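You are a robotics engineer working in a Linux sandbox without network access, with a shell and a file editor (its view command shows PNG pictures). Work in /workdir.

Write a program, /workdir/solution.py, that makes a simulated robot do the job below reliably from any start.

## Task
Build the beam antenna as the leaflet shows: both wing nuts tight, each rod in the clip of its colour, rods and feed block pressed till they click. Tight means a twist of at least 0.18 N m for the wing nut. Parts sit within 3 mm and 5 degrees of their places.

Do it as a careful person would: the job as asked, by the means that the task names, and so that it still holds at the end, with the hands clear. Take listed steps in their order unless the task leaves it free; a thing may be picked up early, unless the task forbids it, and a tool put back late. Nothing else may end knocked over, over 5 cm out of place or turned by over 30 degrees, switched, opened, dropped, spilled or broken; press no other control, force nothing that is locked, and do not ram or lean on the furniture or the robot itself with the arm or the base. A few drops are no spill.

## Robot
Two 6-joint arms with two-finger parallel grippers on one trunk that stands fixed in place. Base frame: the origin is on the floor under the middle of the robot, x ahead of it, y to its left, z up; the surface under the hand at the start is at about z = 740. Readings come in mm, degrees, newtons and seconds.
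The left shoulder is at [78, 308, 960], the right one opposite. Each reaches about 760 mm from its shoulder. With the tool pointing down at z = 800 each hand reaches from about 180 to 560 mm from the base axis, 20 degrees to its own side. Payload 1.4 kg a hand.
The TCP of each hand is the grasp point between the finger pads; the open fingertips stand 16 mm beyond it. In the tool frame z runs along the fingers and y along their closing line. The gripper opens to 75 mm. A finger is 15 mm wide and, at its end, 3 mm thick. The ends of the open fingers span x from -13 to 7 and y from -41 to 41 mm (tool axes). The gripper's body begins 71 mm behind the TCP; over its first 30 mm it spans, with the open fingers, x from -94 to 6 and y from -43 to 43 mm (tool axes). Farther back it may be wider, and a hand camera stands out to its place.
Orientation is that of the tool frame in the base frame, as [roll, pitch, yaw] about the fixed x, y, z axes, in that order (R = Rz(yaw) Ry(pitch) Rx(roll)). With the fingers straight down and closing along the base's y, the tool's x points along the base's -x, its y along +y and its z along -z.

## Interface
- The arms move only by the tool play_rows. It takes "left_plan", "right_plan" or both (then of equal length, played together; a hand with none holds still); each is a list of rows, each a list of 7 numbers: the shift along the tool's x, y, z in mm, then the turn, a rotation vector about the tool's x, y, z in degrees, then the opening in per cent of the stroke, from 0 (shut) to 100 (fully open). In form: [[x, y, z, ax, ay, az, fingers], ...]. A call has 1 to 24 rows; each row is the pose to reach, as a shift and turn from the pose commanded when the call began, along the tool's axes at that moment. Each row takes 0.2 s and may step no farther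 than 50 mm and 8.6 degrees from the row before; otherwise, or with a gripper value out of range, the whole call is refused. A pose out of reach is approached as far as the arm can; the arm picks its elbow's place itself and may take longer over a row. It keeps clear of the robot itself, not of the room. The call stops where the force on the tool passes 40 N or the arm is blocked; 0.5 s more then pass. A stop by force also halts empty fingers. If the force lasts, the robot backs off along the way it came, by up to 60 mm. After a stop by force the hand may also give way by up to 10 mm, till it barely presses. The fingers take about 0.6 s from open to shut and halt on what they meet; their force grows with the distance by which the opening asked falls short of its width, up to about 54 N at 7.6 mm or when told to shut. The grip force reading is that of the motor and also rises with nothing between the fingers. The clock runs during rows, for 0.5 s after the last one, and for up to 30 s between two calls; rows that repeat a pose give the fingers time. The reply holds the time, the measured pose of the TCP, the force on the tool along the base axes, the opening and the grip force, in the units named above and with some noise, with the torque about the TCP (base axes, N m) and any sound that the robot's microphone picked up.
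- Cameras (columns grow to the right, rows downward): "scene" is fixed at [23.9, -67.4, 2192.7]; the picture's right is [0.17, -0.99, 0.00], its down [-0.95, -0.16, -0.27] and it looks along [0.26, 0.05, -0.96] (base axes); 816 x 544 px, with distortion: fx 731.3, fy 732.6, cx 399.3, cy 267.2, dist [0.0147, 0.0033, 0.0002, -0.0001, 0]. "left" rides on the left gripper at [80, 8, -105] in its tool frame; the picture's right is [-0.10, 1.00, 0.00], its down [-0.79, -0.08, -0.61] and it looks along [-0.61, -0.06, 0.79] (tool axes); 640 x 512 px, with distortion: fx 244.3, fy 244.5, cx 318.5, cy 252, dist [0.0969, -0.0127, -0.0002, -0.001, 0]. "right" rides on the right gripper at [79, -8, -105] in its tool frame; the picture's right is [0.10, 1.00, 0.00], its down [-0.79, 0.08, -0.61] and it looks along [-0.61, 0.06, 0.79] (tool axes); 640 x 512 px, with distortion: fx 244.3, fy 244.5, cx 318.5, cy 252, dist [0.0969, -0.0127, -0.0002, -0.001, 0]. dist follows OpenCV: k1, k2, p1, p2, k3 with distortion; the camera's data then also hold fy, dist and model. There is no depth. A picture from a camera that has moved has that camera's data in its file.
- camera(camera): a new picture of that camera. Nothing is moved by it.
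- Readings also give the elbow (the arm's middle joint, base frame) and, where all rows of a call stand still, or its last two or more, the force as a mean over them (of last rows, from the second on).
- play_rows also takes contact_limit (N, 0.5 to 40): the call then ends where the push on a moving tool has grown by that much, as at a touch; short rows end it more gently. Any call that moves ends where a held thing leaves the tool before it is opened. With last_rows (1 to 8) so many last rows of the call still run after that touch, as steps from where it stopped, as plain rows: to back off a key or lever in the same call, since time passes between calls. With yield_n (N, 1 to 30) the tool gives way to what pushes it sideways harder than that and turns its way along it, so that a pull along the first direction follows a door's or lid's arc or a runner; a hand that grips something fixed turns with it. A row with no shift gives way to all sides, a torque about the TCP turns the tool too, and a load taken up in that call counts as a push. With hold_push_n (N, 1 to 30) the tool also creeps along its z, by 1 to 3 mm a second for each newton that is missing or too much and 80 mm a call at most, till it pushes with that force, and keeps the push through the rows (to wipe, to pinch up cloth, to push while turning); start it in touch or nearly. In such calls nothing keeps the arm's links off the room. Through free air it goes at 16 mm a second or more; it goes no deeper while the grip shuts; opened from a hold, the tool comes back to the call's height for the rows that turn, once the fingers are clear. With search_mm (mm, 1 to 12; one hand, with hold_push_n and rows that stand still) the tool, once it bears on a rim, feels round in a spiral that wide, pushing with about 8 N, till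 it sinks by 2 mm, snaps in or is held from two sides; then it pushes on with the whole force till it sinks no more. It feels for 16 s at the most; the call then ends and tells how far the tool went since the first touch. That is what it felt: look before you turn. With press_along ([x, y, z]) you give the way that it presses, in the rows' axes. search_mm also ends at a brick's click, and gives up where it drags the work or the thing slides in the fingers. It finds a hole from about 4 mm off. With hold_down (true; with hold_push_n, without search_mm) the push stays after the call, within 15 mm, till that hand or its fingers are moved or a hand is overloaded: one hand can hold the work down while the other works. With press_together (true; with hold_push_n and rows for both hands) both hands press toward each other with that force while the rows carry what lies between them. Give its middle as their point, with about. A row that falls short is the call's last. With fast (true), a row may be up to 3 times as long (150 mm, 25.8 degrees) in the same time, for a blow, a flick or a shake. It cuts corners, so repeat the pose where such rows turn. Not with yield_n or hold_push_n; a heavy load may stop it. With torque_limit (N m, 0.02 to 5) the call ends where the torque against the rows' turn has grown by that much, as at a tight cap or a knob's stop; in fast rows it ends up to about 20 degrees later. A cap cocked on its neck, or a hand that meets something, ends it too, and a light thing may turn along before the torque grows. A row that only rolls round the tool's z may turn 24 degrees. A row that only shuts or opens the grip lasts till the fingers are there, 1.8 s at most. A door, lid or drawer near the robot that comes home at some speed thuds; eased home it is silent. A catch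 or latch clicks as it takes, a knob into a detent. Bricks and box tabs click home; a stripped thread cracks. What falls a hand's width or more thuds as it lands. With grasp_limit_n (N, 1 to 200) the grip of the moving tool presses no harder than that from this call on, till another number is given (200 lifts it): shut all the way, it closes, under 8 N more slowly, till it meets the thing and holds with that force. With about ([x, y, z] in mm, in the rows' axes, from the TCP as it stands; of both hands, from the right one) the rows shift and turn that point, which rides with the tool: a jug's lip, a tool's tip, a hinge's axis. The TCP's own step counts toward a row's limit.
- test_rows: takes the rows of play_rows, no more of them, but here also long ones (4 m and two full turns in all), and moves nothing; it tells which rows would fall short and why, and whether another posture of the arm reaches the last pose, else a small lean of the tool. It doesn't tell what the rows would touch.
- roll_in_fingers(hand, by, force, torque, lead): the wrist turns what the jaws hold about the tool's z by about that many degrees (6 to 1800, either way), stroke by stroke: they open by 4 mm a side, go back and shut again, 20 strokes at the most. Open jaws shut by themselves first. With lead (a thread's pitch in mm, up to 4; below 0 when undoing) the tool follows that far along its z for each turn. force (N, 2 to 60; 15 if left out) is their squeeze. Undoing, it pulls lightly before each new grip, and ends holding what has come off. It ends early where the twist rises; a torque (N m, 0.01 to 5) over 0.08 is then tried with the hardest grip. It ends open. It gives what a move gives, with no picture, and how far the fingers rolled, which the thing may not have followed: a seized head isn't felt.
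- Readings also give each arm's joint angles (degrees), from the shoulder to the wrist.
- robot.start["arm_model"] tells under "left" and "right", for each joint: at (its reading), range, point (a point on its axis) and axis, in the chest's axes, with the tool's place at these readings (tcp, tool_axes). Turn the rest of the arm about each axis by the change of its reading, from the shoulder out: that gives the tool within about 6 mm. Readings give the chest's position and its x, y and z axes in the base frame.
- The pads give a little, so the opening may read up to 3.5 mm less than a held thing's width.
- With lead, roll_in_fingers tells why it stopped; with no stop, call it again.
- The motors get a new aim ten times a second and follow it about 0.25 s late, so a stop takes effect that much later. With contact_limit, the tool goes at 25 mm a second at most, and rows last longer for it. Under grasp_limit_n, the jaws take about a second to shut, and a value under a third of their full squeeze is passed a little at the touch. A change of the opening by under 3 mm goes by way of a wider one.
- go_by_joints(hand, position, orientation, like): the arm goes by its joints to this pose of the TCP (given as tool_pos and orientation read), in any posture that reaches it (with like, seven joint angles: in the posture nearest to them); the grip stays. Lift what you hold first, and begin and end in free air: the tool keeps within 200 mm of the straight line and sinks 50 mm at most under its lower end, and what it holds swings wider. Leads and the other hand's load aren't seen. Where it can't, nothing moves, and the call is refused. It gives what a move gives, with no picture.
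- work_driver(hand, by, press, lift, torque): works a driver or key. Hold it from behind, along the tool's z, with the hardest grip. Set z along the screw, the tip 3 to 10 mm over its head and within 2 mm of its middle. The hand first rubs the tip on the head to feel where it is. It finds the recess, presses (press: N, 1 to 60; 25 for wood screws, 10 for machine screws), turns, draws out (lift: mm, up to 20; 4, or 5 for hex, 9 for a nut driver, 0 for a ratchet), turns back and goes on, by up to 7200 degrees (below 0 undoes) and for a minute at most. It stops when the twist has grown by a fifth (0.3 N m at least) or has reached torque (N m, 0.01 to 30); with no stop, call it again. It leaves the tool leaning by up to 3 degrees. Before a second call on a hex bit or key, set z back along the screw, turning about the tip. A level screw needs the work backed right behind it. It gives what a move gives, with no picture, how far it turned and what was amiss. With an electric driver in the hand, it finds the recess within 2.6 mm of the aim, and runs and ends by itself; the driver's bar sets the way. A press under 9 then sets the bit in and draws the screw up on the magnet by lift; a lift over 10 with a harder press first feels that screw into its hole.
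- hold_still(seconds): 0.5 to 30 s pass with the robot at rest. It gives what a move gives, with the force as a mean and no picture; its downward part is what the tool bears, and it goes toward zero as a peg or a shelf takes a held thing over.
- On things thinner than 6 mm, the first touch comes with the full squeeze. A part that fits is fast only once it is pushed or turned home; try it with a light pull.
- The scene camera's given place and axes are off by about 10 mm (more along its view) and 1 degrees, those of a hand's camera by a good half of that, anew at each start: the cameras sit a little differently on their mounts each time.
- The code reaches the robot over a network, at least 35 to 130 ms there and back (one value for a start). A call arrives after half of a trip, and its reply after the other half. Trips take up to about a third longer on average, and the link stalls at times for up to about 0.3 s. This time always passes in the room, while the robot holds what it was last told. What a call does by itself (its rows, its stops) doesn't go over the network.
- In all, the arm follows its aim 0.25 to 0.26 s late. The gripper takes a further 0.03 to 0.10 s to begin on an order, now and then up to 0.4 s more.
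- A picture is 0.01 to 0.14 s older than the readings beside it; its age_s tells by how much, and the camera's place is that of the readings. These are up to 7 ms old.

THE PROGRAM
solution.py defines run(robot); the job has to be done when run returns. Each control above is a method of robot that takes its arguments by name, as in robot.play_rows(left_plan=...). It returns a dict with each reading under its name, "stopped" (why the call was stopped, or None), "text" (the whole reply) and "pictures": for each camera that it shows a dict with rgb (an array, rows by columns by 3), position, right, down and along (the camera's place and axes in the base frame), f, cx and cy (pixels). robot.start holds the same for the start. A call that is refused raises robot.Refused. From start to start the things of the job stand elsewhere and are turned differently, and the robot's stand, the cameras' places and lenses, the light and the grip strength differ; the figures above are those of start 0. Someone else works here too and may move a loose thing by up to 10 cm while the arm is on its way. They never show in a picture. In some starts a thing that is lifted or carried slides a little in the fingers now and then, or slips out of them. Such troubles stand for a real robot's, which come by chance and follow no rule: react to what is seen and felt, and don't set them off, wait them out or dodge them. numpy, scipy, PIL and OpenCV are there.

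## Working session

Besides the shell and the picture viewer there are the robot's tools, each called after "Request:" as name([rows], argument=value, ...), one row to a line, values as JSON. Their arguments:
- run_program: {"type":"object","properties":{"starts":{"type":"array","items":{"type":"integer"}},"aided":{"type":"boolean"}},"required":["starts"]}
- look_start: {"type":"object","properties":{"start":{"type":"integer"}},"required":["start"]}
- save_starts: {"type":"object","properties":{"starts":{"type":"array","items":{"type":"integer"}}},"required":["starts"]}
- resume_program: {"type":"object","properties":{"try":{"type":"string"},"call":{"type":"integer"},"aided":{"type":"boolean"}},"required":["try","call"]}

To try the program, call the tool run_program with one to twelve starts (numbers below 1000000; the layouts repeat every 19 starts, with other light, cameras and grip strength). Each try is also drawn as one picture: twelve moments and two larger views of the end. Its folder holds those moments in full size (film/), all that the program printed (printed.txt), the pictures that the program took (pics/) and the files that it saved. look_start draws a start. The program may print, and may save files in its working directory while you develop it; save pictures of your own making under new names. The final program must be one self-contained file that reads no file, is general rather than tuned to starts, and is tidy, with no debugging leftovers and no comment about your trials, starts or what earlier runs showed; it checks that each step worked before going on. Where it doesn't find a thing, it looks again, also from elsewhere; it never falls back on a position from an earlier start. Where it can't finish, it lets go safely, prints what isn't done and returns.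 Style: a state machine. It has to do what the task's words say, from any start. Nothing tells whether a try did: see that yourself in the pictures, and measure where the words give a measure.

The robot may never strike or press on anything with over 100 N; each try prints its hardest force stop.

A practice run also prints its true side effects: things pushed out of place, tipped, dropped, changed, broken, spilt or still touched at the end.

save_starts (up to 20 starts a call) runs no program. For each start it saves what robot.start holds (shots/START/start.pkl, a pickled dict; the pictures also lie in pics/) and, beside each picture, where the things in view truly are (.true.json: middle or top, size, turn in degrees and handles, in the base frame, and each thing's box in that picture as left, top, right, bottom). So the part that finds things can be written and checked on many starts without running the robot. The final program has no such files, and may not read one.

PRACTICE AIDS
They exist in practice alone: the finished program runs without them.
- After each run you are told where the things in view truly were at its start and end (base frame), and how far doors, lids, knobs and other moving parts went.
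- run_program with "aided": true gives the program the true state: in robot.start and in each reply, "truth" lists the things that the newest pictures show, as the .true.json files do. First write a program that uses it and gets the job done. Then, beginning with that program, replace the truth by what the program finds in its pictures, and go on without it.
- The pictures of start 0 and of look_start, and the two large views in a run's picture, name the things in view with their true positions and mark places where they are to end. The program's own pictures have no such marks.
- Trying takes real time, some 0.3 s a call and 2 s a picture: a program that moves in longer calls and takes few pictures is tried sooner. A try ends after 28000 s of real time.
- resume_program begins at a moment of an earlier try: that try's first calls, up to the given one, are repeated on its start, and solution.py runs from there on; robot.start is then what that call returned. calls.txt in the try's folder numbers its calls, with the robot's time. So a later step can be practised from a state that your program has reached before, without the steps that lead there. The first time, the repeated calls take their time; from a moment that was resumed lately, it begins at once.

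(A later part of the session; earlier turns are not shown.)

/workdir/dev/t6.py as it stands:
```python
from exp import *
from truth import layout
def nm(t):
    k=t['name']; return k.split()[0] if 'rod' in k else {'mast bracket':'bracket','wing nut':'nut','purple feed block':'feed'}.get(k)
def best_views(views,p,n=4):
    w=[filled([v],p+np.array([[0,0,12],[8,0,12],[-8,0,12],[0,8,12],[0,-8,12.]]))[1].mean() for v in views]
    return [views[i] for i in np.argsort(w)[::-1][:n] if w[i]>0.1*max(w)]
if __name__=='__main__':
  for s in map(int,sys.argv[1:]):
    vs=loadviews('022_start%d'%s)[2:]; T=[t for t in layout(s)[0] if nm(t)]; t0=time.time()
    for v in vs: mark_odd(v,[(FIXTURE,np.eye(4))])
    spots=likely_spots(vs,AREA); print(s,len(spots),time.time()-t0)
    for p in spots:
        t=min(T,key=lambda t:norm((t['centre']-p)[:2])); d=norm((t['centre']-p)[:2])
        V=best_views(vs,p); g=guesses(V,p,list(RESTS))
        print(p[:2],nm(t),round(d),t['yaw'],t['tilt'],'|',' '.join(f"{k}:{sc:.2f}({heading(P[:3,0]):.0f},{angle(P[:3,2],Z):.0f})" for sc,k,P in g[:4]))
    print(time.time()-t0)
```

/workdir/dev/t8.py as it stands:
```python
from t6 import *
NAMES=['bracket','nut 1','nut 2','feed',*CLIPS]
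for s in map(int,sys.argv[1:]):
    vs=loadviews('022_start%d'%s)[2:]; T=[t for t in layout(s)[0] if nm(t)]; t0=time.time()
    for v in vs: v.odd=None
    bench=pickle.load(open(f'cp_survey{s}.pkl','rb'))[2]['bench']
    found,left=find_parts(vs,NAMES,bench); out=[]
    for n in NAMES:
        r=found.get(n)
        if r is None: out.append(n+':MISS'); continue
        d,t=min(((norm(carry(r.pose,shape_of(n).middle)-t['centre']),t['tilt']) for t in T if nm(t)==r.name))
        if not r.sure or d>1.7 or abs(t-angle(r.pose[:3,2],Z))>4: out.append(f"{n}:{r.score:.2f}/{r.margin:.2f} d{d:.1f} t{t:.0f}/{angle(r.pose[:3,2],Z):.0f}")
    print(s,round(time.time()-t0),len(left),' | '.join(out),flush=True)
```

```bash
cd /workdir && cat src/f_parts.py
```

```text
# ---------------------------------------------------------------------------- finding the parts

AREA = np.array([[-235.0, -490], [225, 490]])


def kind_of(name):
    return "rod" if name in CLIPS else name.split()[0]


def leaning(down):
    """The pose in which this direction of a part points down."""
    down = unit(np.array(down, float))
    return inverse(frame(Y if abs(down[0]) > 0.9 else X, -down))


RESTS = {"rod": [leaning(down) for down in (-Z, X, Z)],
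         "feed": [leaning(down) for down in (-Z, X, Y, (0.55, 0, 0.83))],
         "nut": [leaning(down) for down in (-Z, Y, (0, 0.92, 0.39), (0.77, 0, -0.64), Z)],
         "bracket": [leaning(down) for down in (-Z, Y, (0.22, 0, 0.97))]}
HUB = np.array(list(itertools.product((-8, 8), (-12, -9, 9, 12), (11, 16, 21))), float)
HUES = {"brown": 196, "red": 220, "orange": 173, "yellow": 142, "green": 78, "blue": -11, "feed": 281}
RARITY = {"rod": (0, 0.01, 0.03), "feed": (0, 0.02, 0.05), "nut": (0, 0.02, 0.08), "bracket": (0, 0.1, 0.05)}
CORES = {"rod": 15.8 * Z, "feed": 15 * Z, "nut": 8 * Z, "bracket": 4 * Z}


@dataclasses.dataclass
class Sighting:
    """A part that was recognised, how well it matched, and by how much it beat other ways of lying."""
    name: str
    pose: np.ndarray
    score: float
    margin: float = 0.0

    @property
    def sure(self):
        return self.score > 0.58 and self.margin > 0.08


def mark_odd(view, bench):
    """Notes how unlike the bare mat or table each pixel is, from 1 to 255, or 0 where that cannot be told."""
    red, green, blue = np.log(cv2.GaussianBlur(view.rgb.astype(np.float32), (0, 0), 1) + 10).transpose(2, 0, 1)
    light, hue = (red + green + blue) / 3, np.dstack([blue - red, 2 * green - red - blue])
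    high, wide = light.shape
    grid = np.stack(np.meshgrid(np.arange(0, wide, 8) + 3.5, np.arange(0, high, 8) + 3.5), -1)
    spots = [cv2.resize(view.on_level(grid, z).reshape(*grid.shape[:2], 3).astype(np.float32), (wide, high))[..., :2]
             for z in (MAT, TABLE)]
    top, foot = (np.maximum(MAT_LOW - spot, spot - MAT_HIGH).max(2) for spot in spots)
    view.blind = view.blind | view.covered([(bench.assembly, bench.boom)], 2)
    free = ~(view.blind | view.covered([(BOARD, np.eye(4))], 2) | (grown(top < 0, 2) & grown(top > 0, 2)))
    free &= ((top < 0) | ~grown(foot < 0, 2)) & (spots[1][..., 0] > AREA[0, 0])
    slope = cv2.erode(cv2.dilate(np.hypot(*np.gradient(light)), np.ones((5, 5))), np.ones((7, 7)))
    view.odd, view.white = np.zeros(light.shape, np.uint8), None
    for zone, sample, tolerance in ((top < 0, top < -3, (0.1, 0.1, 0.05)), (top > 0, (top > 3) & (foot < 35), (0.25, 0.2, 0.1))):
        lights, hues = light[sample & free][::5], hue[sample & free][::5]
        if len(lights) < 60:
            continue
        usual = np.linalg.norm(hues - np.median(hues, axis=0), axis=1)
        usual = usual <= max(3 * tolerance[0], np.median(usual))
        if view.white is not None:
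            usual &= hues[:, 0] < max(view.white[1] - 0.28, np.median(hues[usual, 0]))
            tolerance = np.multiply(tolerance, np.clip((view.white[1] - np.median(hues[:, 0])) / 0.75, 0.5, 1))
        rows = np.c_[lights, hues][usual][np.argsort(lights[usual])]
        curve = np.array([np.median(group, axis=0) for group in np.array_split(rows, 8)])
        view.white = curve[5] if view.white is None else view.white
        off = sum(((hue[..., k] - np.interp(light, curve[:, 0], curve[:, k + 1])) / tolerance[k]) ** 2 for k in (0, 1))
        plain = (zone & free & (off < 0.5)).astype(np.float32)
        level = (cv2.blur(plain * light, (41, 41)) + 0.01 * curve[4, 0]) / (cv2.blur(plain, (41, 41)) + 0.01)
        off += np.maximum((light - level) / 0.22, (level - light) / 0.7) ** 2 + (slope / tolerance[2]) ** 2
        off = off ** 2
        view.odd[zone & free] = (1 + 254 * off / (1 + off))[zone & free]


def filled(views, points):
    """How surely these points lie in something, by all pictures that show them, and the weight of those pictures."""
    total, weights = np.zeros(points.shape[:-1], np.float32), np.zeros(points.shape[:-1], np.float32)
    for view in views:
        u, v = np.moveaxis(np.rint(view.pixels(points)).astype(int), -1, 0)
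        high, wide = view.odd.shape
        odd = view.odd[v.clip(0, high - 1), u.clip(0, wide - 1)] * ((u >= 0) & (u < wide) & (v >= 0) & (v < high))
        weight = (odd > 0) * (250 ** 2 / ((points - view.pose[:3, 3]) ** 2).sum(-1)) ** 2
        total, weights = total + weight * np.log(0.15 + odd / 300), weights + weight
    return (np.exp((total - 0.06) / (weights + 0.06)) - 0.15) / 0.85, weights


def likely_spots(views, area):
    """Where small things stand out from the ground, the clearest first."""
    grid = np.stack(np.meshgrid(*(np.arange(low, high, 3.0) for low, high in area.T), [0], indexing="ij"), -1)[:, :, 0]
    grid[..., 2] = ground(grid)
    inside = np.mean([filled(views, grid + height * Z)[0] for height in (4, 10, 16)], axis=0).astype(np.float32)
    core, body, around = (cv2.GaussianBlur(inside, (0, 0), width) for width in (1.2, 3.5, 13))
    score = (core + body) / 2
    peaks = (score == cv2.dilate(score, np.ones((9, 9), np.uint8))) & (core > 0.3) & (score > 1.1 * around + 0.1)
    peaks &= (headroom(grid + 12 * Z) > -12) & (abs(grid[..., :2]) > (14, 245)).any(-1)
    return grid[peaks][np.argsort((1.5 * around - score)[peaks])]


def model(kind):
    return SHAPES["blue" if kind == "rod" else kind]


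def laid(kind, pose):
    """This pose raised or lowered till the part touches the ground."""
    points = carry(pose, model(kind).cloud)
    return shift(0, 0, (ground(points, -3) - points[:, 2]).max()) @ pose


@functools.lru_cache(maxsize=None)
def templates(kind):
    """For each way that a part may lie: its poses, and for each pose points inside it and a halo round it."""
    shape, core = model(kind), CORES[kind]
    inside = np.vstack([corners.mean(0) + 0.85 * (shape.cloud[shape.within(k)] - corners.mean(0))
                        for k, corners in enumerate(shape.corners)])
    cell = 3 if kind == "nut" else 7
    inside = thinned(inside - core + cell / 2, cell) + core - cell / 2
    if kind == "rod":
        inside = np.vstack([inside[abs(inside[:, 1]) < 14], core + np.outer(np.r_[-65:-17:3, 20:66:3], Y)])
    ring = 6.5 * np.array([[np.cos(t), np.sin(t), 0] for t in np.arange(8) * np.pi / 4])
    groups = []
    for rest in RESTS[kind]:
        leans = {"rod": [a * cross(rest[:3, 1], Z) for a in (-19, -10, 10, 19)],
                 "bracket": [22 * X, -22 * X, 14 * Y, -14 * Y]}.get(kind)
        for choices in filter(None, ([0 * X], leans)):
            group = []
            for lean in choices:
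                lying = turn(lean) @ rest @ shift(-core)
                halo = (carry(lying, thinned(shape.cloud, 4))[:, None] + ring).reshape(-1, 3)
                halo = halo[cKDTree(carry(lying, shape.cloud)[:, :2]).query(halo[:, :2])[0] > 4.2]
                halo = halo[np.linspace(0, len(halo) - 1, len(inside)).astype(int)]
                points = np.vstack([carry(lying, inside), halo, carry(lying, shape.hull)]).astype(np.float32)
                turns = [turn(yaw * Z) for yaw in range(0, 360, 5 if kind == "rod" else 10)]
                group += [(T @ lying, carry(T, points).astype(np.float32)) for T in turns]
            groups.append([choices is not leans, *(np.array(column) for column in zip(*group))])
    return len(inside), groups


def guesses(views, spot, kinds, count):
    """For each kind of part and way of lying, so many poses near this spot that best fit what stands out."""
    reach = 95 if "rod" in kinds else 70
    ticks = [np.arange(-reach, reach + 1, 2.5)] * 2 + [np.arange(0, 66, 2.5)]
    corner = np.array([spot[0] - reach, spot[1] - reach, TABLE])
    space = filled(views, np.stack(np.meshgrid(*ticks, indexing="ij"), -1) + [spot[0], spot[1], TABLE])[0]
    strides = np.array(space.strides) // space.itemsize
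    for kind in kinds:
        half, groups = templates(kind)
        sides = range(-10, 11, 2) if kind == "bracket" else range(-4, 5)
        steps = np.array(list(itertools.product(sides, sides, [0])))
        for flat, poses, points in groups:
            hull = points[:, 2 * half:] + spot * [1, 1, 0]
            middle = np.c_[np.tile(spot[:2], (len(poses), 1)), (ground(hull, -3) - hull[..., 2]).max(1)]
            cells = np.rint((points[:, :2 * half] + middle[:, None] - corner) / 2.5).astype(np.int32) @ strides
            weights = np.repeat([1, -1], half).astype(np.float32) / half
            scores = np.array([space.take(cells + step @ strides, mode="clip") @ weights for step in steps])
            scores -= (0.004 if kind == "bracket" else 0.015) * np.linalg.norm(steps, axis=1)[:, None]
            for _ in range(count * (2 if kind == "feed" else 1)):
                step, k = np.unravel_index(scores.argmax(), scores.shape)
                if scores.max() > 0.25 / count:
                    yield kind, flat, laid(kind, shift(middle[k] + 2.5 * steps[step]) @ poses[k])
                alike = np.einsum("nij,ij->nj", poses[:, :3, :3], poses[k, :3, :3])
                alike = (abs(alike[:, :2]) > 0.95).all(1) & (alike[:, 2] > 0.95)
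                scores[np.ix_(np.linalg.norm(steps - steps[step], axis=1) < (4 if kind == "rod" else 99), alike)] = 0


def other_ways(kind, pose):
    """The poses in which a part would look much the same as in this one."""
    core, length = carry(pose, CORES[kind]), Y if kind in ("rod", "feed") else X
    for rest, half in itertools.product(RESTS[kind], (0, 180)):
        yaw = heading(pose[:3, :3] @ length) - heading(rest[:3, :3] @ length) + half
        if half == 0 or abs(rest[2, 2]) < 0.99:
            yield kind, True, laid(kind, shift(core) @ turn(yaw * Z) @ rest @ shift(-CORES[kind]))


def best_views(views, spot, most=4):
    probes = spot + np.array(list(itertools.product((-18, -6, 6, 18), (-18, -6, 6, 18), [12])))
    weights = np.array([filled([view], probes)[1].mean() for view in views])
    return [views[k] for k in np.argsort(-weights)[:most] if weights[k] > 0.08 * weights.max()]


def colour_at(views, points):
    """The lightness and the hue that these points show, against those of a grey as light as the mat."""
    rows = [np.zeros((0, 4))]
    for view in views:
        pixels = view.pixels(points)
        if view.white is not None and (seen := view.shows(pixels)).any():
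            red, green, blue = np.log(view.sample(view.tones, pixels[seen]).reshape(-1, 3) + 10).T
            tint = np.c_[(red + green + blue) / 3, blue - red, 2 * green - red - blue] - view.white
            rows.append(np.c_[tint, np.maximum(red, blue)])
    rows = np.vstack(rows)
    if not len(rows):
        return np.zeros(3)
    unbleached = rows[rows[:, 3] <= max(np.log(245), np.percentile(rows[:, 3], 25))]
    return np.median(unbleached[:, :3], axis=0) + [0, 0.15, 0.04]


def colour_misfit(colour, name):
    """How badly a colour suits a part; up to 1 is usual."""
    light, strength = colour[0], norm(colour[1:])
    if name in HUES:
        return abs(wrap(heading(colour[1:]) - HUES[name])) / 11 + max(0, 0.42 - strength) / 0.08
    return strength / 0.22 + {"black": max(0, light + 1), "white": max(0, -0.8 - light)}.get(name, 0) / 0.15


def ends_swapped(views, pose):
    """Whether the white rod's purple socket shows where this pose has its plug, or white where it has the socket."""
    rim = np.array([(x, y, 0) for x in (-6, 6) for y in range(-6, 7, 3)], float)
    wrong = []
    for view, (points, purple) in itertools.product(views, ((rim + 31.8 * Z, True), (rim * [0.8, 0.8, 1], False))):
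        points = points[~SHAPES["white"].hides(carry(inverse(pose), view.pose[:3, 3]), points)]
        if len(points) > 4 and (colour := colour_at([view], carry(pose, points))).any():
            wrong.append((colour[2] < -0.25) != purple)
    return np.mean(wrong) if wrong else 0.5


def recognise(views, spot, names, things, obstacles, thorough=False):
    """Which of these parts lies at a spot, and how. None if nothing fits."""
    def tried(kind, flat, pose):
        doubt = [3, 3, 0.6, 1, 1, 5] if flat else [3, 3, 2, 6, 6, 5]
        pose = fit(model(kind), pose, views, doubt, (10, 3), things, most=110)[0]
        inside = carry(pose, thinned(model(kind).cloud, 5))
        colour = colour_at(views, carry(pose, HUB) if kind in ("rod", "feed") else inside)
        misfit, name = min((colour_misfit(colour, name), name) for name in names if kind_of(name) == kind)
        pose, found, _ = fit(shape_of(name), pose, views, [1, 1, 1, 4, 4, 3], (3, 2), things, most=110)
        touch = min(pose[2, 3] - laid(kind, pose)[2, 3], obstacles.tree.query(inside, distance_upper_bound=20)[0].min())
        empty = 0.55 - filled(views, inside)[0].mean()
        buried = np.any([shape.contains(carry(inverse(place), inside)) for shape, place in things], axis=0).mean()
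        hidden = 1 - max(exposure(model(kind), pose, view.pose[:3, 3], things) for view in views)
        flaws = np.maximum([abs(touch) - 1.5, misfit - 1.3, empty, buried - 0.04, hidden - 0.4], 0) @ [0.03, 0.15, 0.6, 1, 0.7]
        flaws += RARITY[kind][np.searchsorted((40, 135), angle(pose[:3, 2], Z))]
        if name == "white":
            flaws += 0.1 * ends_swapped(views, pose)
        return Sighting(name.split()[0], pose, found - flaws)

    colour = colour_at(views, spot + np.array(list(itertools.product((-4, 0, 4), (-4, 0, 4), (10, 16)))))
    kinds = {kind_of(name) for name in names}
    if norm(colour[1:]) > 0.85:
        kinds &= {"rod", "feed"}
    if colour_misfit(colour, "feed") > 3.5:
        kinds -= {"feed"}
    held = [("rod", True, shift(*place, MAT + 3.8)) for place in HOLDERS if norm(spot[:2] - place) < 30]
    starts = [*guesses(views, spot, sorted(kinds), 2 if thorough else 1), *(held if "rod" in kinds else ())]
    results = sorted((tried(*start) for start in starts), key=lambda r: -r.score)
    if not results or results[0].score < 0.25:
        return None
    random, best = np.random.default_rng(0), results[0]
    for _ in range(3 if thorough else 1):
        close = sorted((r for r in results if r.score > best.score - 0.08), key=lambda r: r.score)
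        for kind, result in {kind_of(r.name): r for r in close}.items():
            results += [tried(*start) for start in other_ways(kind, result.pose)]
        for step in random.standard_normal((10 * thorough, 6)) * [6, 6, 0, 10, 10, 4]:
            near = sorted(results, key=lambda r: -r.score)[random.choice([0, 0, 0, 1, 2]) % len(results)]
            kind, core = kind_of(near.name), shift(CORES[kind_of(near.name)])
            results.append(tried(kind, False, laid(kind, nudge(near.pose @ core, step) @ inverse(core))))
        best = max(results, key=lambda r: r.score)
    best.margin = best.score - max([0.3] + [r.score for r in results if kind_of(r.name) != kind_of(best.name)
                                           or angle(r.pose[:3, 2], best.pose[:3, 2]) > 35])
    return best


def find_parts(views, names, bench, area=AREA):
    """Looks for these parts in the pictures.

    Gives the best sighting of each that was seen, and the spots where something else or nothing certain lies.
    """
    things = [item for item in bench.things() if not any(item[1] is bench.loose.get(name) for name in names)]
    obstacles = Obstacles([carry(pose, shape.cloud) for shape, pose in things])
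    for view in views:
        if view.odd is None:
            mark_odd(view, bench)
    holders = [np.array([*place, MAT]) for place in HOLDERS if (area[0] < place).all() and (place < area[1]).all()]
    spots, sightings, doubtful, wanted = list(likely_spots(views, area)), [], [], list(names)
    spots[len(names):len(names)] = holders

    def explained(spot):
        whole = not any(spot is holder for holder in holders)
        return any(np.linalg.norm((carry(pose, shape.cloud if whole else [shape.middle]) - spot)[:, :2], axis=1).min() < 8
                   for shape, pose in things[2:])

    for thorough, queue in ((False, spots), (True, doubtful)):
        for spot in list(queue[:len(wanted) + 4] if thorough else queue[:2 * len(names) + 20]):
            if not wanted or explained(spot):
                continue
            seen = recognise(best_views(views, spot), spot, wanted, things, obstacles, thorough)
            if seen and seen.sure:
                wanted.remove(next(name for name in wanted if name.split()[0] == seen.name))
                things.append((SHAPES[seen.name], seen.pose))
            elif not thorough and (seen or not any(spot is holder for holder in holders)):
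                doubtful.append(spot)
            sightings += [seen] * bool(seen)
    found = {}
    for seen in sorted(sightings, key=lambda r: -r.score - r.sure):
        free = [name for name in names if name.split()[0] == seen.name and name not in found]
        core = carry(seen.pose, CORES[kind_of(seen.name)])
        if free and all(norm(core - carry(r.pose, CORES[kind_of(r.name)])) > 16 for r in found.values()):
            found[free[0]] = seen
    return found, [spot for spot in doubtful if not explained(spot)]
```

```bash
cd /workdir/dev && ls cp_survey*.pkl | tr '\n' ' '; L=$(ls cp_survey*.pkl | sed 's/[^0-9]//g' | sort -n); A=$(echo $L | tr ' ' '\n' | awk 'NR%2'); B=$(echo $L | tr ' ' '\n' | awk '!(NR%2)'); (timeout 500 python t8.py $A > /tmp/a.txt 2>&1 &) ; timeout 500 python t8.py $B > /tmp/b.txt 2>&1; sleep 20; cat /tmp/a.txt /tmp/b.txt | cut -c1-250
```

```text
cp_survey.pkl cp_survey0.pkl cp_survey1.pkl cp_survey10.pkl cp_survey15.pkl cp_survey17.pkl cp_survey2.pkl cp_survey3.pkl cp_survey5.pkl cp_survey6.pkl cp_survey7.pkl cp_survey8.pkl cp_survey9.pkl 0 37 13 
2 35 14 
5 20 0 
7 64 22 black:0.59/0.06 d1.0 t90/89 | brown:0.68/0.07 d1.1 t90/88
9 35 17 
1 32 16 white:0.49/0.12 d1.6 t19/163
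3 40 16 nut 2:0.71/0.05 d1.4 t0/2 | red:0.65/0.14 d2.8 t12/9
6 20 1 
8 30 16 feed:0.73/0.31 d0.3 t0/4 | white:0.59/0.14 d4.1 t0/3
10 37 17 
17 27 17 
```

Request:
run_program(starts=[48,49,50,51,52,53,54,55,56,57])

```text
start 48: the program ran to its end; ended at 1473 s after 841 calls; force stops 0; side effects: none; picture: runs/029_start48/film.png
truly, at the start (base frame, mm): mast bracket middle [371.0, -109.0, 758.0], turned 4.0 degrees; black antenna rod middle [552.0, 261.0, 764.0], turned 9.0 degrees; white antenna rod middle [639.0, -366.0, 750.0], turned -160.0 degrees; brown antenna rod middle [291.0, 365.0, 762.0], turned 21.0 degrees; red antenna rod middle [616.0, -243.0, 754.0], turned 84.0 degrees; orange antenna rod middle [346.0, 197.0, 764.0], turned -81.0 degrees; yellow antenna rod middle [241.0, -275.0, 750.0], turned -174.0 degrees; green antenna rod middle [459.0, 413.0, 764.0], turned 92.0 degrees; blue antenna rod middle [339.0, -214.0, 764.0], turned 156.0 degrees; purple feed block middle [503.0, -135.0, 767.0], turned -23.0 degrees; wing nut middle [249.0, 83.0, 745.0], turned 121.0 degrees; wing nut middle [515.0, -54.0, 762.0], turned -94.0 degrees; antenna boom middle [460.0, 20.0, 782.0], turned -90.0 degrees; beam antenna work board middle [435.0, 20.0, 759.0], turned -90.0 degrees
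truly, at the end (base frame, mm): mast bracket middle [462.0, 209.0, 792.0], turned 90.0 degrees; black antenna rod middle [461.0, 136.0, 799.0], turned 89.0 degrees; white antenna rod middle [461.0, 84.0, 803.0], turned 90.0 degrees; brown antenna rod middle [460.0, 42.0, 799.0], turned 90.0 degrees; red antenna rod middle [460.0, -2.0, 799.0], turned 90.0 degrees; orange antenna rod middle [460.0, -48.0, 799.0], turned -90.0 degrees; yellow antenna rod middle [460.0, -96.0, 799.0], turned 90.0 degrees; green antenna rod middle [460.0, -146.0, 799.0], turned 90.0 degrees; blue antenna rod middle [459.0, -198.0, 799.0], turned 90.0 degrees; purple feed block middle [461.0, 84.0, 828.0], turned 90.0 degrees; wing nut middle [461.0, 180.0, 801.0], turned -47.0 degrees; wing nut middle [461.0, 238.0, 801.0], turned -47.0 degrees; teal t-shirt middle [379.0, 635.0, 778.0], its own corners (two of the hem, then the upper outer ends) [[388.0, 757.0, 746.0], [369.0, 609.0, 745.0], [436.0, 629.0, 745.0], [403.0, 673.0, 750.0]], the middle of its top edge [405.0, 678.0, 770.0], 18% lying open; laundry basket middle [375.0, 640.0, 780.0], turned -90.0 degrees; folded teal t-shirt middle [638.0, 569.0, 771.0], turned -89.0 degrees
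The antenna is built.
cpu 130 MB 191 54:L bracket

start 49: the program ran to its end; ended at 1245 s after 700 calls; force stops 0; side effects: antenna feed is still touched; picture: runs/029_start49/film.png
truly, at the start (base frame, mm): mast bracket middle [293.0, -111.0, 758.0], turned 105.0 degrees; black antenna rod middle [400.0, 258.0, 768.0], turned 0.0 degrees; white antenna rod middle [330.0, -418.0, 772.0], turned 0.0 degrees; brown antenna rod middle [268.0, 246.0, 764.0], turned -15.0 degrees; red antenna rod middle [486.0, -448.0, 764.0], turned -16.0 degrees; orange antenna rod middle [330.0, 258.0, 768.0], turned 0.0 degrees; yellow antenna rod middle [604.0, -396.0, 764.0], turned -30.0 degrees; green antenna rod middle [551.0, 298.0, 764.0], turned 88.0 degrees; blue antenna rod middle [397.0, -471.0, 764.0], turned 16.0 degrees; purple feed block middle [552.0, -47.0, 767.0], turned -58.0 degrees; wing nut middle [400.0, -280.0, 762.0], turned -102.0 degrees; wing nut middle [585.0, 12.0, 762.0], turned -45.0 degrees; antenna boom middle [460.0, -80.0, 782.0], turned -90.0 degrees; beam antenna work board middle [435.0, -80.0, 759.0], turned -90.0 degrees
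truly, at the end (base frame, mm): mast bracket middle [461.0, 112.0, 792.0], turned 88.0 degrees; black antenna rod middle [460.0, 38.0, 799.0], turned -90.0 degrees; white antenna rod middle [460.0, -14.0, 803.0], turned -90.0 degrees; brown antenna rod middle [268.0, 246.0, 764.0], turned -15.0 degrees; red antenna rod middle [486.0, -448.0, 764.0], turned -16.0 degrees; orange antenna rod middle [330.0, 258.0, 768.0], turned 0.0 degrees; yellow antenna rod middle [604.0, -396.0, 764.0], turned -30.0 degrees; green antenna rod middle [551.0, 298.0, 764.0], turned 88.0 degrees; blue antenna rod middle [397.0, -471.0, 764.0], turned 16.0 degrees; purple feed block middle [602.0, -46.0, 1034.0], turned -136.0 degrees; wing nut middle [460.0, 82.0, 801.0], turned 2.0 degrees; teal t-shirt middle [379.0, 535.0, 778.0], its own corners (two of the hem, then the upper outer ends) [[388.0, 657.0, 746.0], [369.0, 509.0, 745.0], [436.0, 529.0, 745.0], [403.0, 573.0, 750.0]], the middle of its top edge [405.0, 578.0, 770.0], 18% lying open; beam antenna leaflet middle [747.0, -66.0, 873.0], turned -94.0 degrees; laundry basket middle [375.0, 540.0, 780.0], turned -90.0 degrees; antenna boom middle [460.0, -78.0, 782.0], turned -90.0 degrees; beam antenna work board middle [435.0, -80.0, 759.0], turned -90.0 degrees
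Not done: feed, brown, red, orange, yellow, green, blue. Last problem: the right arm cannot reach there (step: let go and draw back).
cpu 108 MB 184 506:L feed 549:L feed 579:T the right arm cannot reach there 583:T the right arm cannot reach there 587:T the right arm cannot reach there 591:T the right arm cannot reach there

start 50: the program ran to its end; ended at 1209 s after 690 calls; force stops 0; side effects: none; picture: runs/029_start50/film.png
truly, at the start (base frame, mm): mast bracket middle [387.0, -315.0, 758.0], turned 4.0 degrees; black antenna rod middle [629.0, 71.0, 764.0], turned 3.0 degrees; white antenna rod middle [352.0, -441.0, 768.0], turned -135.0 degrees; brown antenna rod middle [564.0, 156.0, 764.0], turned 1.0 degrees; red antenna rod middle [642.0, -507.0, 764.0], turned 100.0 degrees; orange antenna rod middle [342.0, 198.0, 764.0], turned 150.0 degrees; yellow antenna rod middle [611.0, -407.0, 764.0], turned -58.0 degrees; green antenna rod middle [424.0, 223.0, 764.0], turned -178.0 degrees; blue antenna rod middle [450.0, -468.0, 768.0], turned 0.0 degrees; purple feed block middle [356.0, -546.0, 767.0], turned 75.0 degrees; wing nut middle [422.0, -63.0, 762.0], turned 125.0 degrees; wing nut middle [554.0, 1.0, 762.0], turned 172.0 degrees; teal t-shirt middle [429.0, 486.0, 778.0], its own corners (two of the hem, then the upper outer ends) [[437.0, 607.0, 746.0], [418.0, 459.0, 745.0], [486.0, 480.0, 745.0], [453.0, 523.0, 750.0]], the middle of its top edge [455.0, 528.0, 770.0], 18% lying open; laundry basket middle [425.0, 490.0, 780.0], turned -90.0 degrees; antenna boom middle [510.0, -130.0, 782.0], turned -90.0 degrees; beam antenna work board middle [485.0, -130.0, 759.0], turned -90.0 degrees
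truly, at the end (base frame, mm): mast bracket middle [510.0, 61.0, 792.0], turned 90.0 degrees; black antenna rod middle [510.0, -13.0, 799.0], turned -90.0 degrees; white antenna rod middle [510.0, -65.0, 803.0], turned -90.0 degrees; brown antenna rod middle [510.0, -107.0, 799.0], turned 90.0 degrees; red antenna rod middle [510.0, -151.0, 799.0], turned 89.0 degrees; orange antenna rod middle [510.0, -197.0, 799.0], turned 90.0 degrees; yellow antenna rod middle [509.0, -245.0, 799.0], turned -91.0 degrees; green antenna rod middle [509.0, -295.0, 799.0], turned -90.0 degrees; blue antenna rod middle [509.0, -347.0, 799.0], turned 90.0 degrees; purple feed block middle [510.0, -65.0, 828.0], turned 89.0 degrees; wing nut middle [510.0, 31.0, 801.0], turned 139.0 degrees; wing nut middle [510.0, 89.0, 801.0], turned 96.0 degrees; laundry basket middle [425.0, 490.0, 780.0], turned -90.0 degrees
The antenna is built.
cpu 77 MB 180

start 51: the program ran to its end; ended at 1368 s after 777 calls; force stops 0; side effects: none; picture: runs/029_start51/film.png
truly, at the start (base frame, mm): mast bracket middle [377.0, 56.0, 758.0], turned -3.0 degrees; black antenna rod middle [343.0, 371.0, 752.0], turned 5.0 degrees; white antenna rod middle [400.0, -244.0, 768.0], turned -35.0 degrees; brown antenna rod middle [692.0, 319.0, 764.0], turned 93.0 degrees; red antenna rod middle [562.0, -338.0, 764.0], turned 13.0 degrees; orange antenna rod middle [411.0, 143.0, 764.0], turned 58.0 degrees; yellow antenna rod middle [633.0, -306.0, 764.0], turned 11.0 degrees; green antenna rod middle [528.0, 415.0, 764.0], turned -171.0 degrees; blue antenna rod middle [500.0, -268.0, 768.0], turned 0.0 degrees; purple feed block middle [469.0, -60.0, 767.0], turned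 -160.0 degrees; wing nut middle [475.0, -13.0, 762.0], turned 173.0 degrees; wing nut middle [630.0, -92.0, 762.0], turned -98.0 degrees; antenna boom middle [560.0, 70.0, 782.0], turned -90.0 degrees; beam antenna work board middle [535.0, 70.0, 759.0], turned -90.0 degrees
truly, at the end (base frame, mm): mast bracket middle [561.0, 256.0, 792.0], turned 91.0 degrees; black antenna rod middle [560.0, 183.0, 799.0], turned -90.0 degrees; white antenna rod middle [560.0, 131.0, 803.0], turned -90.0 degrees; brown antenna rod middle [560.0, 89.0, 799.0], turned 90.0 degrees; red antenna rod middle [560.0, 45.0, 799.0], turned 90.0 degrees; orange antenna rod middle [560.0, -1.0, 799.0], turned 90.0 degrees; yellow antenna rod middle [559.0, -49.0, 799.0], turned 90.0 degrees; green antenna rod middle [559.0, -99.0, 799.0], turned 90.0 degrees; blue antenna rod middle [559.0, -151.0, 799.0], turned 90.0 degrees; purple feed block middle [560.0, 131.0, 828.0], turned -90.0 degrees; wing nut middle [561.0, 227.0, 801.0], turned -24.0 degrees; wing nut middle [561.0, 285.0, 801.0], turned -46.0 degrees; teal t-shirt middle [479.0, 685.0, 778.0], its own corners (two of the hem, then the upper outer ends) [[488.0, 807.0, 746.0], [469.0, 659.0, 745.0], [536.0, 679.0, 745.0], [503.0, 723.0, 750.0]], the middle of its top edge [505.0, 727.0, 770.0], 18% lying open; laundry basket middle [475.0, 690.0, 780.0], turned -90.0 degrees
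The antenna is built.
cpu 104 MB 179

start 52: the program ran to its end; ended at 1356 s after 750 calls; force stops 0; side effects: none; picture: runs/029_start52/film.png
truly, at the start (base frame, mm): mast bracket middle [381.0, 347.0, 758.0], turned 164.0 degrees; black antenna rod middle [500.0, 308.0, 768.0], turned 0.0 degrees; white antenna rod middle [418.0, -402.0, 768.0], turned -131.0 degrees; brown antenna rod middle [668.0, 279.0, 764.0], turned -21.0 degrees; red antenna rod middle [570.0, -368.0, 768.0], turned 0.0 degrees; orange antenna rod middle [379.0, 244.0, 764.0], turned -44.0 degrees; yellow antenna rod middle [462.0, -235.0, 764.0], turned -115.0 degrees; green antenna rod middle [424.0, 112.0, 769.0], turned -173.0 degrees; blue antenna rod middle [654.0, -228.0, 764.0], turned -2.0 degrees; purple feed block middle [630.0, -13.0, 767.0], turned 89.0 degrees; wing nut middle [455.0, -4.0, 762.0], turned 145.0 degrees; wing nut middle [372.0, -118.0, 762.0], turned -167.0 degrees; beam antenna work board middle [535.0, -30.0, 759.0], turned -90.0 degrees; antenna boom middle [560.0, -30.0, 782.0], turned -90.0 degrees
truly, at the end (base frame, mm): mast bracket middle [560.0, 156.0, 792.0], turned 89.0 degrees; black antenna rod middle [560.0, 84.0, 799.0], turned 90.0 degrees; white antenna rod middle [560.0, 32.0, 803.0], turned -90.0 degrees; brown antenna rod middle [560.0, -10.0, 799.0], turned -90.0 degrees; red antenna rod middle [560.0, -54.0, 799.0], turned 90.0 degrees; orange antenna rod middle [560.0, -100.0, 799.0], turned -90.0 degrees; yellow antenna rod middle [560.0, -148.0, 799.0], turned -90.0 degrees; green antenna rod middle [559.0, -198.0, 799.0], turned 90.0 degrees; blue antenna rod middle [559.0, -250.0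, 799.0], turned 90.0 degrees; purple feed block middle [560.0, 32.0, 828.0], turned 90.0 degrees; wing nut middle [560.0, 128.0, 801.0], turned -48.0 degrees; wing nut middle [560.0, 186.0, 801.0], turned -53.0 degrees; teal t-shirt middle [479.0, 585.0, 778.0], its own corners (two of the hem, then the upper outer ends) [[488.0, 707.0, 746.0], [469.0, 559.0, 745.0], [536.0, 579.0, 745.0], [503.0, 623.0, 750.0]], the middle of its top edge [505.0, 627.0, 770.0], 18% lying open; laundry basket middle [475.0, 590.0, 780.0], turned -90.0 degrees
The antenna is built.
cpu 107 MB 191

start 53: the program ran to its end; ended at 1188 s after 674 calls; force stops 0; side effects: none; picture: runs/029_start53/film.png
truly, at the start (base frame, mm): mast bracket middle [304.0, -179.0, 753.0], turned -90.0 degrees; black antenna rod middle [408.0, 255.0, 764.0], turned -96.0 degrees; white antenna rod middle [429.0, -424.0, 768.0], turned 65.0 degrees; brown antenna rod middle [646.0, 270.0, 764.0], turned -19.0 degrees; red antenna rod middle [568.0, -196.0, 764.0], turned -18.0 degrees; orange antenna rod middle [549.0, 229.0, 764.0], turned -179.0 degrees; yellow antenna rod middle [578.0, -407.0, 763.0], turned 153.0 degrees; green antenna rod middle [398.0, 144.0, 762.0], turned 103.0 degrees; blue antenna rod middle [448.0, -270.0, 764.0], turned 166.0 degrees; purple feed block middle [461.0, -162.0, 767.0], turned -150.0 degrees; wing nut middle [578.0, 27.0, 762.0], turned 8.0 degrees; wing nut middle [292.0, 165.0, 746.0], turned -70.0 degrees; teal t-shirt middle [429.0, 585.0, 778.0], its own corners (two of the hem, then the upper outer ends) [[438.0, 707.0, 746.0], [419.0, 559.0, 745.0], [486.0, 579.0, 745.0], [453.0, 623.0, 750.0]], the middle of its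 top edge [455.0, 628.0, 770.0], 18% lying open; laundry basket middle [425.0, 590.0, 780.0], turned -90.0 degrees; antenna boom middle [510.0, -30.0, 782.0], turned -90.0 degrees; beam antenna work board middle [485.0, -30.0, 759.0], turned -90.0 degrees
truly, at the end (base frame, mm): mast bracket middle [510.0, 160.0, 792.0], turned 90.0 degrees; black antenna rod middle [509.0, 88.0, 799.0], turned -90.0 degrees; white antenna rod middle [509.0, 36.0, 803.0], turned 90.0 degrees; brown antenna rod middle [509.0, -6.0, 799.0], turned -90.0 degrees; red antenna rod middle [509.0, -50.0, 799.0], turned -90.0 degrees; orange antenna rod middle [509.0, -96.0, 799.0], turned -90.0 degrees; yellow antenna rod middle [581.0, -408.0, 762.0], turned -107.0 degrees; green antenna rod middle [398.0, 144.0, 762.0], turned 92.0 degrees; blue antenna rod middle [448.0, -270.0, 764.0], turned 166.0 degrees; purple feed block middle [509.0, 36.0, 828.0], turned -90.0 degrees; wing nut middle [509.0, 190.0, 801.0], turned 170.0 degrees; wing nut middle [509.0, 132.0, 801.0], turned -126.0 degrees; teal t-shirt middle [429.0, 585.0, 778.0], its own corners (two of the hem, then the upper outer ends) [[438.0, 707.0, 746.0], [419.0, 559.0, 745.0], [486.0, 579.0, 745.0], [453.0, 623.0, 750.0]], the middle of its top edge [455.0, 628.0, 770.0], 18% lying open; laundry basket middle [425.0, 590.0, 780.0], turned -90.0 degrees
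Not done: yellow, green, blue. Last problem: the right arm cannot reach there (step: get clear after a mishap).
cpu 145 MB 203 560:T the left arm stopped: stopped in row 3 (left hand) 644:T the right arm cannot reach there 645:T the right arm cannot reach there 646:T the right arm cannot reach there 647:T the right arm cannot reach there 648:T the right arm cannot reach there

start 54: the program ran to its end; ended at 1478 s after 854 calls; force stops 0; side effects: antenna red is still touched; picture: runs/029_start54/film.png
truly, at the start (base frame, mm): mast bracket middle [381.0, -186.0, 758.0], turned 161.0 degrees; black antenna rod middle [500.0, 208.0, 768.0], turned 0.0 degrees; white antenna rod middle [448.0, -372.0, 768.0], turned 90.0 degrees; brown antenna rod middle [726.0, 190.0, 752.0], turned 3.0 degrees; red antenna rod middle [570.0, -468.0, 768.0], turned 0.0 degrees; orange antenna rod middle [487.0, 1.0, 764.0], turned 165.0 degrees; yellow antenna rod middle [392.0, -465.0, 764.0], turned 22.0 degrees; green antenna rod middle [570.0, 208.0, 768.0], turned 0.0 degrees; blue antenna rod middle [532.0, -469.0, 764.0], turned 1.0 degrees; purple feed block middle [461.0, -431.0, 767.0], turned -38.0 degrees; wing nut middle [513.0, -326.0, 762.0], turned 65.0 degrees; wing nut middle [645.0, -48.0, 762.0], turned 164.0 degrees; teal t-shirt middle [479.0, 486.0, 778.0], its own corners (two of the hem, then the upper outer ends) [[487.0, 607.0, 746.0], [468.0, 459.0, 745.0], [536.0, 480.0, 745.0], [503.0, 523.0, 750.0]], the middle of its top edge [505.0, 528.0, 770.0], 18% lying open; laundry basket middle [475.0, 490.0, 780.0], turned -90.0 degrees; beam antenna work board middle [535.0, -130.0, 759.0], turned -90.0 degrees; antenna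 boom middle [560.0, -130.0, 782.0], turned -90.0 degrees
truly, at the end (base frame, mm): mast bracket middle [561.0, 61.0, 792.0], turned 89.0 degrees; black antenna rod middle [560.0, -12.0, 799.0], turned -90.0 degrees; white antenna rod middle [560.0, -64.0, 803.0], turned 90.0 degrees; red antenna rod middle [586.0, -431.0, 765.0], turned 34.0 degrees; orange antenna rod middle [386.0, 64.0, 764.0], turned 148.0 degrees; yellow antenna rod middle [392.0, -465.0, 764.0], turned 22.0 degrees; green antenna rod middle [570.0, 208.0, 768.0], turned 0.0 degrees; blue antenna rod middle [532.0, -469.0, 764.0], turned 1.0 degrees; purple feed block middle [560.0, -64.0, 828.0], turned -89.0 degrees; wing nut middle [561.0, 90.0, 801.0], turned -137.0 degrees; wing nut middle [561.0, 32.0, 801.0], turned -31.0 degrees; antenna boom middle [560.0, -128.0, 782.0], turned -90.0 degrees; beam antenna work board middle [535.0, -130.0, 759.0], turned -90.0 degrees; teal t-shirt middle [479.0, 486.0, 778.0], its own corners (two of the hem, then the upper outer ends) [[487.0, 607.0, 746.0], [468.0, 459.0, 745.0], [536.0, 480.0, 745.0], [503.0, 523.0, 750.0]], the middle of its top edge [505.0, 528.0, 770.0], 18% lying open; laundry basket middle [475.0, 490.0, 780.0], turned -90.0 degrees; beam antenna leaflet middle [829.0, -148.0, 873.0], turned -91.0 degrees
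Not done: red, orange, yellow, green, blue. Last problem: the right arm cannot reach there (step: let go and draw back).
cpu 93 MB 208 73:T the left arm stopped: stopped in row 9 (left hand) 75:L bracket 177:L bracket 839:T the right arm stopped: stopped in row 8 (right han 839:L red 854:T the right arm cannot reach there

start 55: the program ran to its end; ended at 1216 s after 661 calls; force stops 0; side effects: none; picture: runs/029_start55/film.png
truly, at the start (base frame, mm): mast bracket middle [306.0, -137.0, 755.0], turned 103.0 degrees; black antenna rod middle [638.0, 261.0, 764.0], turned 88.0 degrees; white antenna rod middle [351.0, -385.0, 768.0], turned 145.0 degrees; brown antenna rod middle [603.0, 33.0, 764.0], turned 162.0 degrees; red antenna rod middle [607.0, -254.0, 764.0], turned 5.0 degrees; orange antenna rod middle [345.0, 164.0, 764.0], turned -142.0 degrees; yellow antenna rod middle [465.0, -549.0, 764.0], turned 6.0 degrees; green antenna rod middle [610.0, 156.0, 764.0], turned -84.0 degrees; blue antenna rod middle [684.0, -488.0, 752.0], turned -40.0 degrees; purple feed block middle [456.0, -38.0, 767.0], turned 120.0 degrees; wing nut middle [441.0, 16.0, 762.0], turned 167.0 degrees; wing nut middle [412.0, -89.0, 762.0], turned 111.0 degrees; teal t-shirt middle [429.0, 486.0, 778.0], its own corners (two of the hem, then the upper outer ends) [[437.0, 607.0, 746.0], [418.0, 459.0, 745.0], [486.0, 480.0, 745.0], [453.0, 523.0, 750.0]], the middle of its top edge [455.0, 528.0, 770.0], 18% lying open; laundry basket middle [425.0, 490.0, 780.0], turned -90.0 degrees; antenna boom middle [510.0, -130.0, 782.0], turned -90.0 degrees; beam antenna work board middle [485.0, -130.0, 759.0], turned -90.0 degrees
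truly, at the end (base frame, mm): mast bracket middle [510.0, 61.0, 792.0], turned -90.0 degrees; black antenna rod middle [511.0, -12.0, 799.0], turned 90.0 degrees; white antenna rod middle [510.0, -64.0, 803.0], turned 90.0 degrees; brown antenna rod middle [510.0, -106.0, 799.0], turned 90.0 degrees; red antenna rod middle [607.0, -254.0, 764.0], turned 5.0 degrees; orange antenna rod middle [345.0, 164.0, 764.0], turned -142.0 degrees; yellow antenna rod middle [465.0, -549.0, 764.0], turned 6.0 degrees; green antenna rod middle [610.0, 156.0, 764.0], turned -84.0 degrees; blue antenna rod middle [684.0, -488.0, 752.0], turned -40.0 degrees; purple feed block middle [510.0, -64.0, 828.0], turned 90.0 degrees; wing nut middle [511.0, 90.0, 801.0], turned 20.0 degrees; wing nut middle [511.0, 32.0, 801.0], turned 106.0 degrees; teal t-shirt middle [429.0, 486.0, 778.0], its own corners (two of the hem, then the upper outer ends) [[437.0, 607.0, 746.0], [418.0, 459.0, 745.0], [486.0, 480.0, 745.0], [453.0, 523.0, 750.0]], the middle of its top edge [455.0, 528.0, 770.0], 18% lying open; laundry basket middle [425.0, 490.0, 780.0], turned -90.0 degrees
Not done: red, orange, yellow, green, blue. Last problem: the right arm cannot reach there (step: get clear after a mishap).
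cpu 167 MB 202 630:T the right arm cannot reach there 631:T the right arm cannot reach there 632:T the right arm cannot reach there 633:T the right arm cannot reach there 634:T the right arm cannot reach there 635:T the right arm cannot reach there

start 56: the program ran to its end; ended at 469 s after 247 calls; force stops 0; side effects: none; picture: runs/029_start56/film.png
truly, at the start (base frame, mm): mast bracket middle [385.0, -70.0, 758.0], turned 62.0 degrees; black antenna rod middle [489.0, 217.0, 764.0], turned 177.0 degrees; white antenna rod middle [598.0, -179.0, 768.0], turned -4.0 degrees; brown antenna rod middle [646.0, 364.0, 764.0], turned -96.0 degrees; red antenna rod middle [532.0, -334.0, 764.0], turned -86.0 degrees; orange antenna rod middle [368.0, 312.0, 764.0], turned -157.0 degrees; yellow antenna rod middle [530.0, -456.0, 764.0], turned 165.0 degrees; green antenna rod middle [658.0, 82.0, 764.0], turned -20.0 degrees; blue antenna rod middle [378.0, -405.0, 764.0], turned -173.0 degrees; purple feed block middle [476.0, -79.0, 767.0], turned 41.0 degrees; wing nut middle [351.0, -248.0, 751.0], turned -14.0 degrees; wing nut middle [347.0, 112.0, 750.0], turned 29.0 degrees; antenna boom middle [560.0, -30.0, 782.0], turned -90.0 degrees; beam antenna work board middle [535.0, -30.0, 759.0], turned -90.0 degrees
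truly, at the end (base frame, mm): mast bracket middle [560.0, 161.0, 792.0], turned 89.0 degrees; black antenna rod middle [489.0, 217.0, 764.0], turned 177.0 degrees; white antenna rod middle [598.0, -179.0, 768.0], turned -4.0 degrees; brown antenna rod middle [646.0, 364.0, 764.0], turned -96.0 degrees; red antenna rod middle [532.0, -334.0, 764.0], turned -86.0 degrees; orange antenna rod middle [368.0, 312.0, 764.0], turned -157.0 degrees; yellow antenna rod middle [530.0, -456.0, 764.0], turned 165.0 degrees; green antenna rod middle [658.0, 82.0, 764.0], turned -20.0 degrees; blue antenna rod middle [378.0, -405.0, 764.0], turned -173.0 degrees; wing nut middle [350.0, -248.0, 751.0], turned -14.0 degrees; wing nut middle [561.0, 190.0, 801.0], turned 26.0 degrees; teal t-shirt middle [479.0, 585.0, 778.0], its own corners (two of the hem, then the upper outer ends) [[488.0, 707.0, 746.0], [469.0, 559.0, 745.0], [536.0, 579.0, 745.0], [503.0, 623.0, 750.0]], the middle of its top edge [505.0, 627.0, 770.0], 18% lying open; laundry basket middle [475.0, 590.0, 780.0], turned -90.0 degrees
Not done: nut 1, nut 2, black, white, feed, brown, red, orange, yellow, green, blue. Last problem: the left arm cannot reach there (step: get clear after a mishap).
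cpu 47 MB 180 216:T the left arm cannot reach there 217:T the left arm cannot reach there 218:T the left arm cannot reach there 219:T the left arm cannot reach there 220:T the left arm cannot reach there 221:T the left arm cannot reach there

start 57: the program ran to its end; ended at 1144 s after 631 calls; force stops 0; side effects: none; picture: runs/029_start57/film.png
truly, at the start (base frame, mm): mast bracket middle [349.0, -61.0, 758.0], turned 78.0 degrees; black antenna rod middle [350.0, 131.0, 768.0], turned 112.0 degrees; white antenna rod middle [565.0, -177.0, 768.0], turned 167.0 degrees; brown antenna rod middle [536.0, 197.0, 764.0], turned 5.0 degrees; red antenna rod middle [492.0, -386.0, 764.0], turned -18.0 degrees; orange antenna rod middle [305.0, 249.0, 764.0], turned 140.0 degrees; yellow antenna rod middle [593.0, -388.0, 764.0], turned 168.0 degrees; green antenna rod middle [547.0, 352.0, 764.0], turned -104.0 degrees; blue antenna rod middle [382.0, -430.0, 764.0], turned -177.0 degrees; purple feed block middle [369.0, -215.0, 767.0], turned 140.0 degrees; wing nut middle [532.0, 28.0, 762.0], turned 104.0 degrees; wing nut middle [389.0, -168.0, 762.0], turned 59.0 degrees; teal t-shirt middle [379.0, 585.0, 778.0], its own corners (two of the hem, then the upper outer ends) [[388.0, 707.0, 746.0], [369.0, 559.0, 745.0], [436.0, 579.0, 745.0], [403.0, 623.0, 750.0]], the middle of its top edge [405.0, 628.0, 770.0], 18% lying open; laundry basket middle [375.0, 590.0, 780.0], turned -90.0 degrees; antenna boom middle [460.0, -30.0, 782.0], turned -90.0 degrees; beam antenna work board middle [435.0, -30.0, 759.0], turned -90.0 degrees
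truly, at the end (base frame, mm): mast bracket middle [460.0, 161.0, 792.0], turned 90.0 degrees; black antenna rod middle [461.0, 88.0, 799.0], turned 90.0 degrees; white antenna rod middle [460.0, 36.0, 803.0], turned 90.0 degrees; brown antenna rod middle [460.0, -6.0, 799.0], turned 90.0 degrees; red antenna rod middle [460.0, -50.0, 799.0], turned -90.0 degrees; orange antenna rod middle [460.0, -96.0, 799.0], turned 90.0 degrees; yellow antenna rod middle [460.0, -144.0, 799.0], turned -90.0 degrees; green antenna rod middle [459.0, -194.0, 799.0], turned 90.0 degrees; blue antenna rod middle [459.0, -246.0, 799.0], turned -90.0 degrees; purple feed block middle [460.0, 36.0, 828.0], turned 89.0 degrees; wing nut middle [461.0, 132.0, 801.0], turned 94.0 degrees; wing nut middle [461.0, 190.0, 801.0], turned 111.0 degrees; laundry basket middle [375.0, 590.0, 780.0], turned -90.0 degrees; folded teal t-shirt middle [638.0, 519.0, 771.0], turned -89.0 degrees; folded teal t-shirt middle [635.0, 522.0, 750.0], turned -91.0 degrees
The antenna is built.
cpu 99 MB 190 42:T the left arm stopped: stopped in row 1 (left hand) 44:L bracket
```

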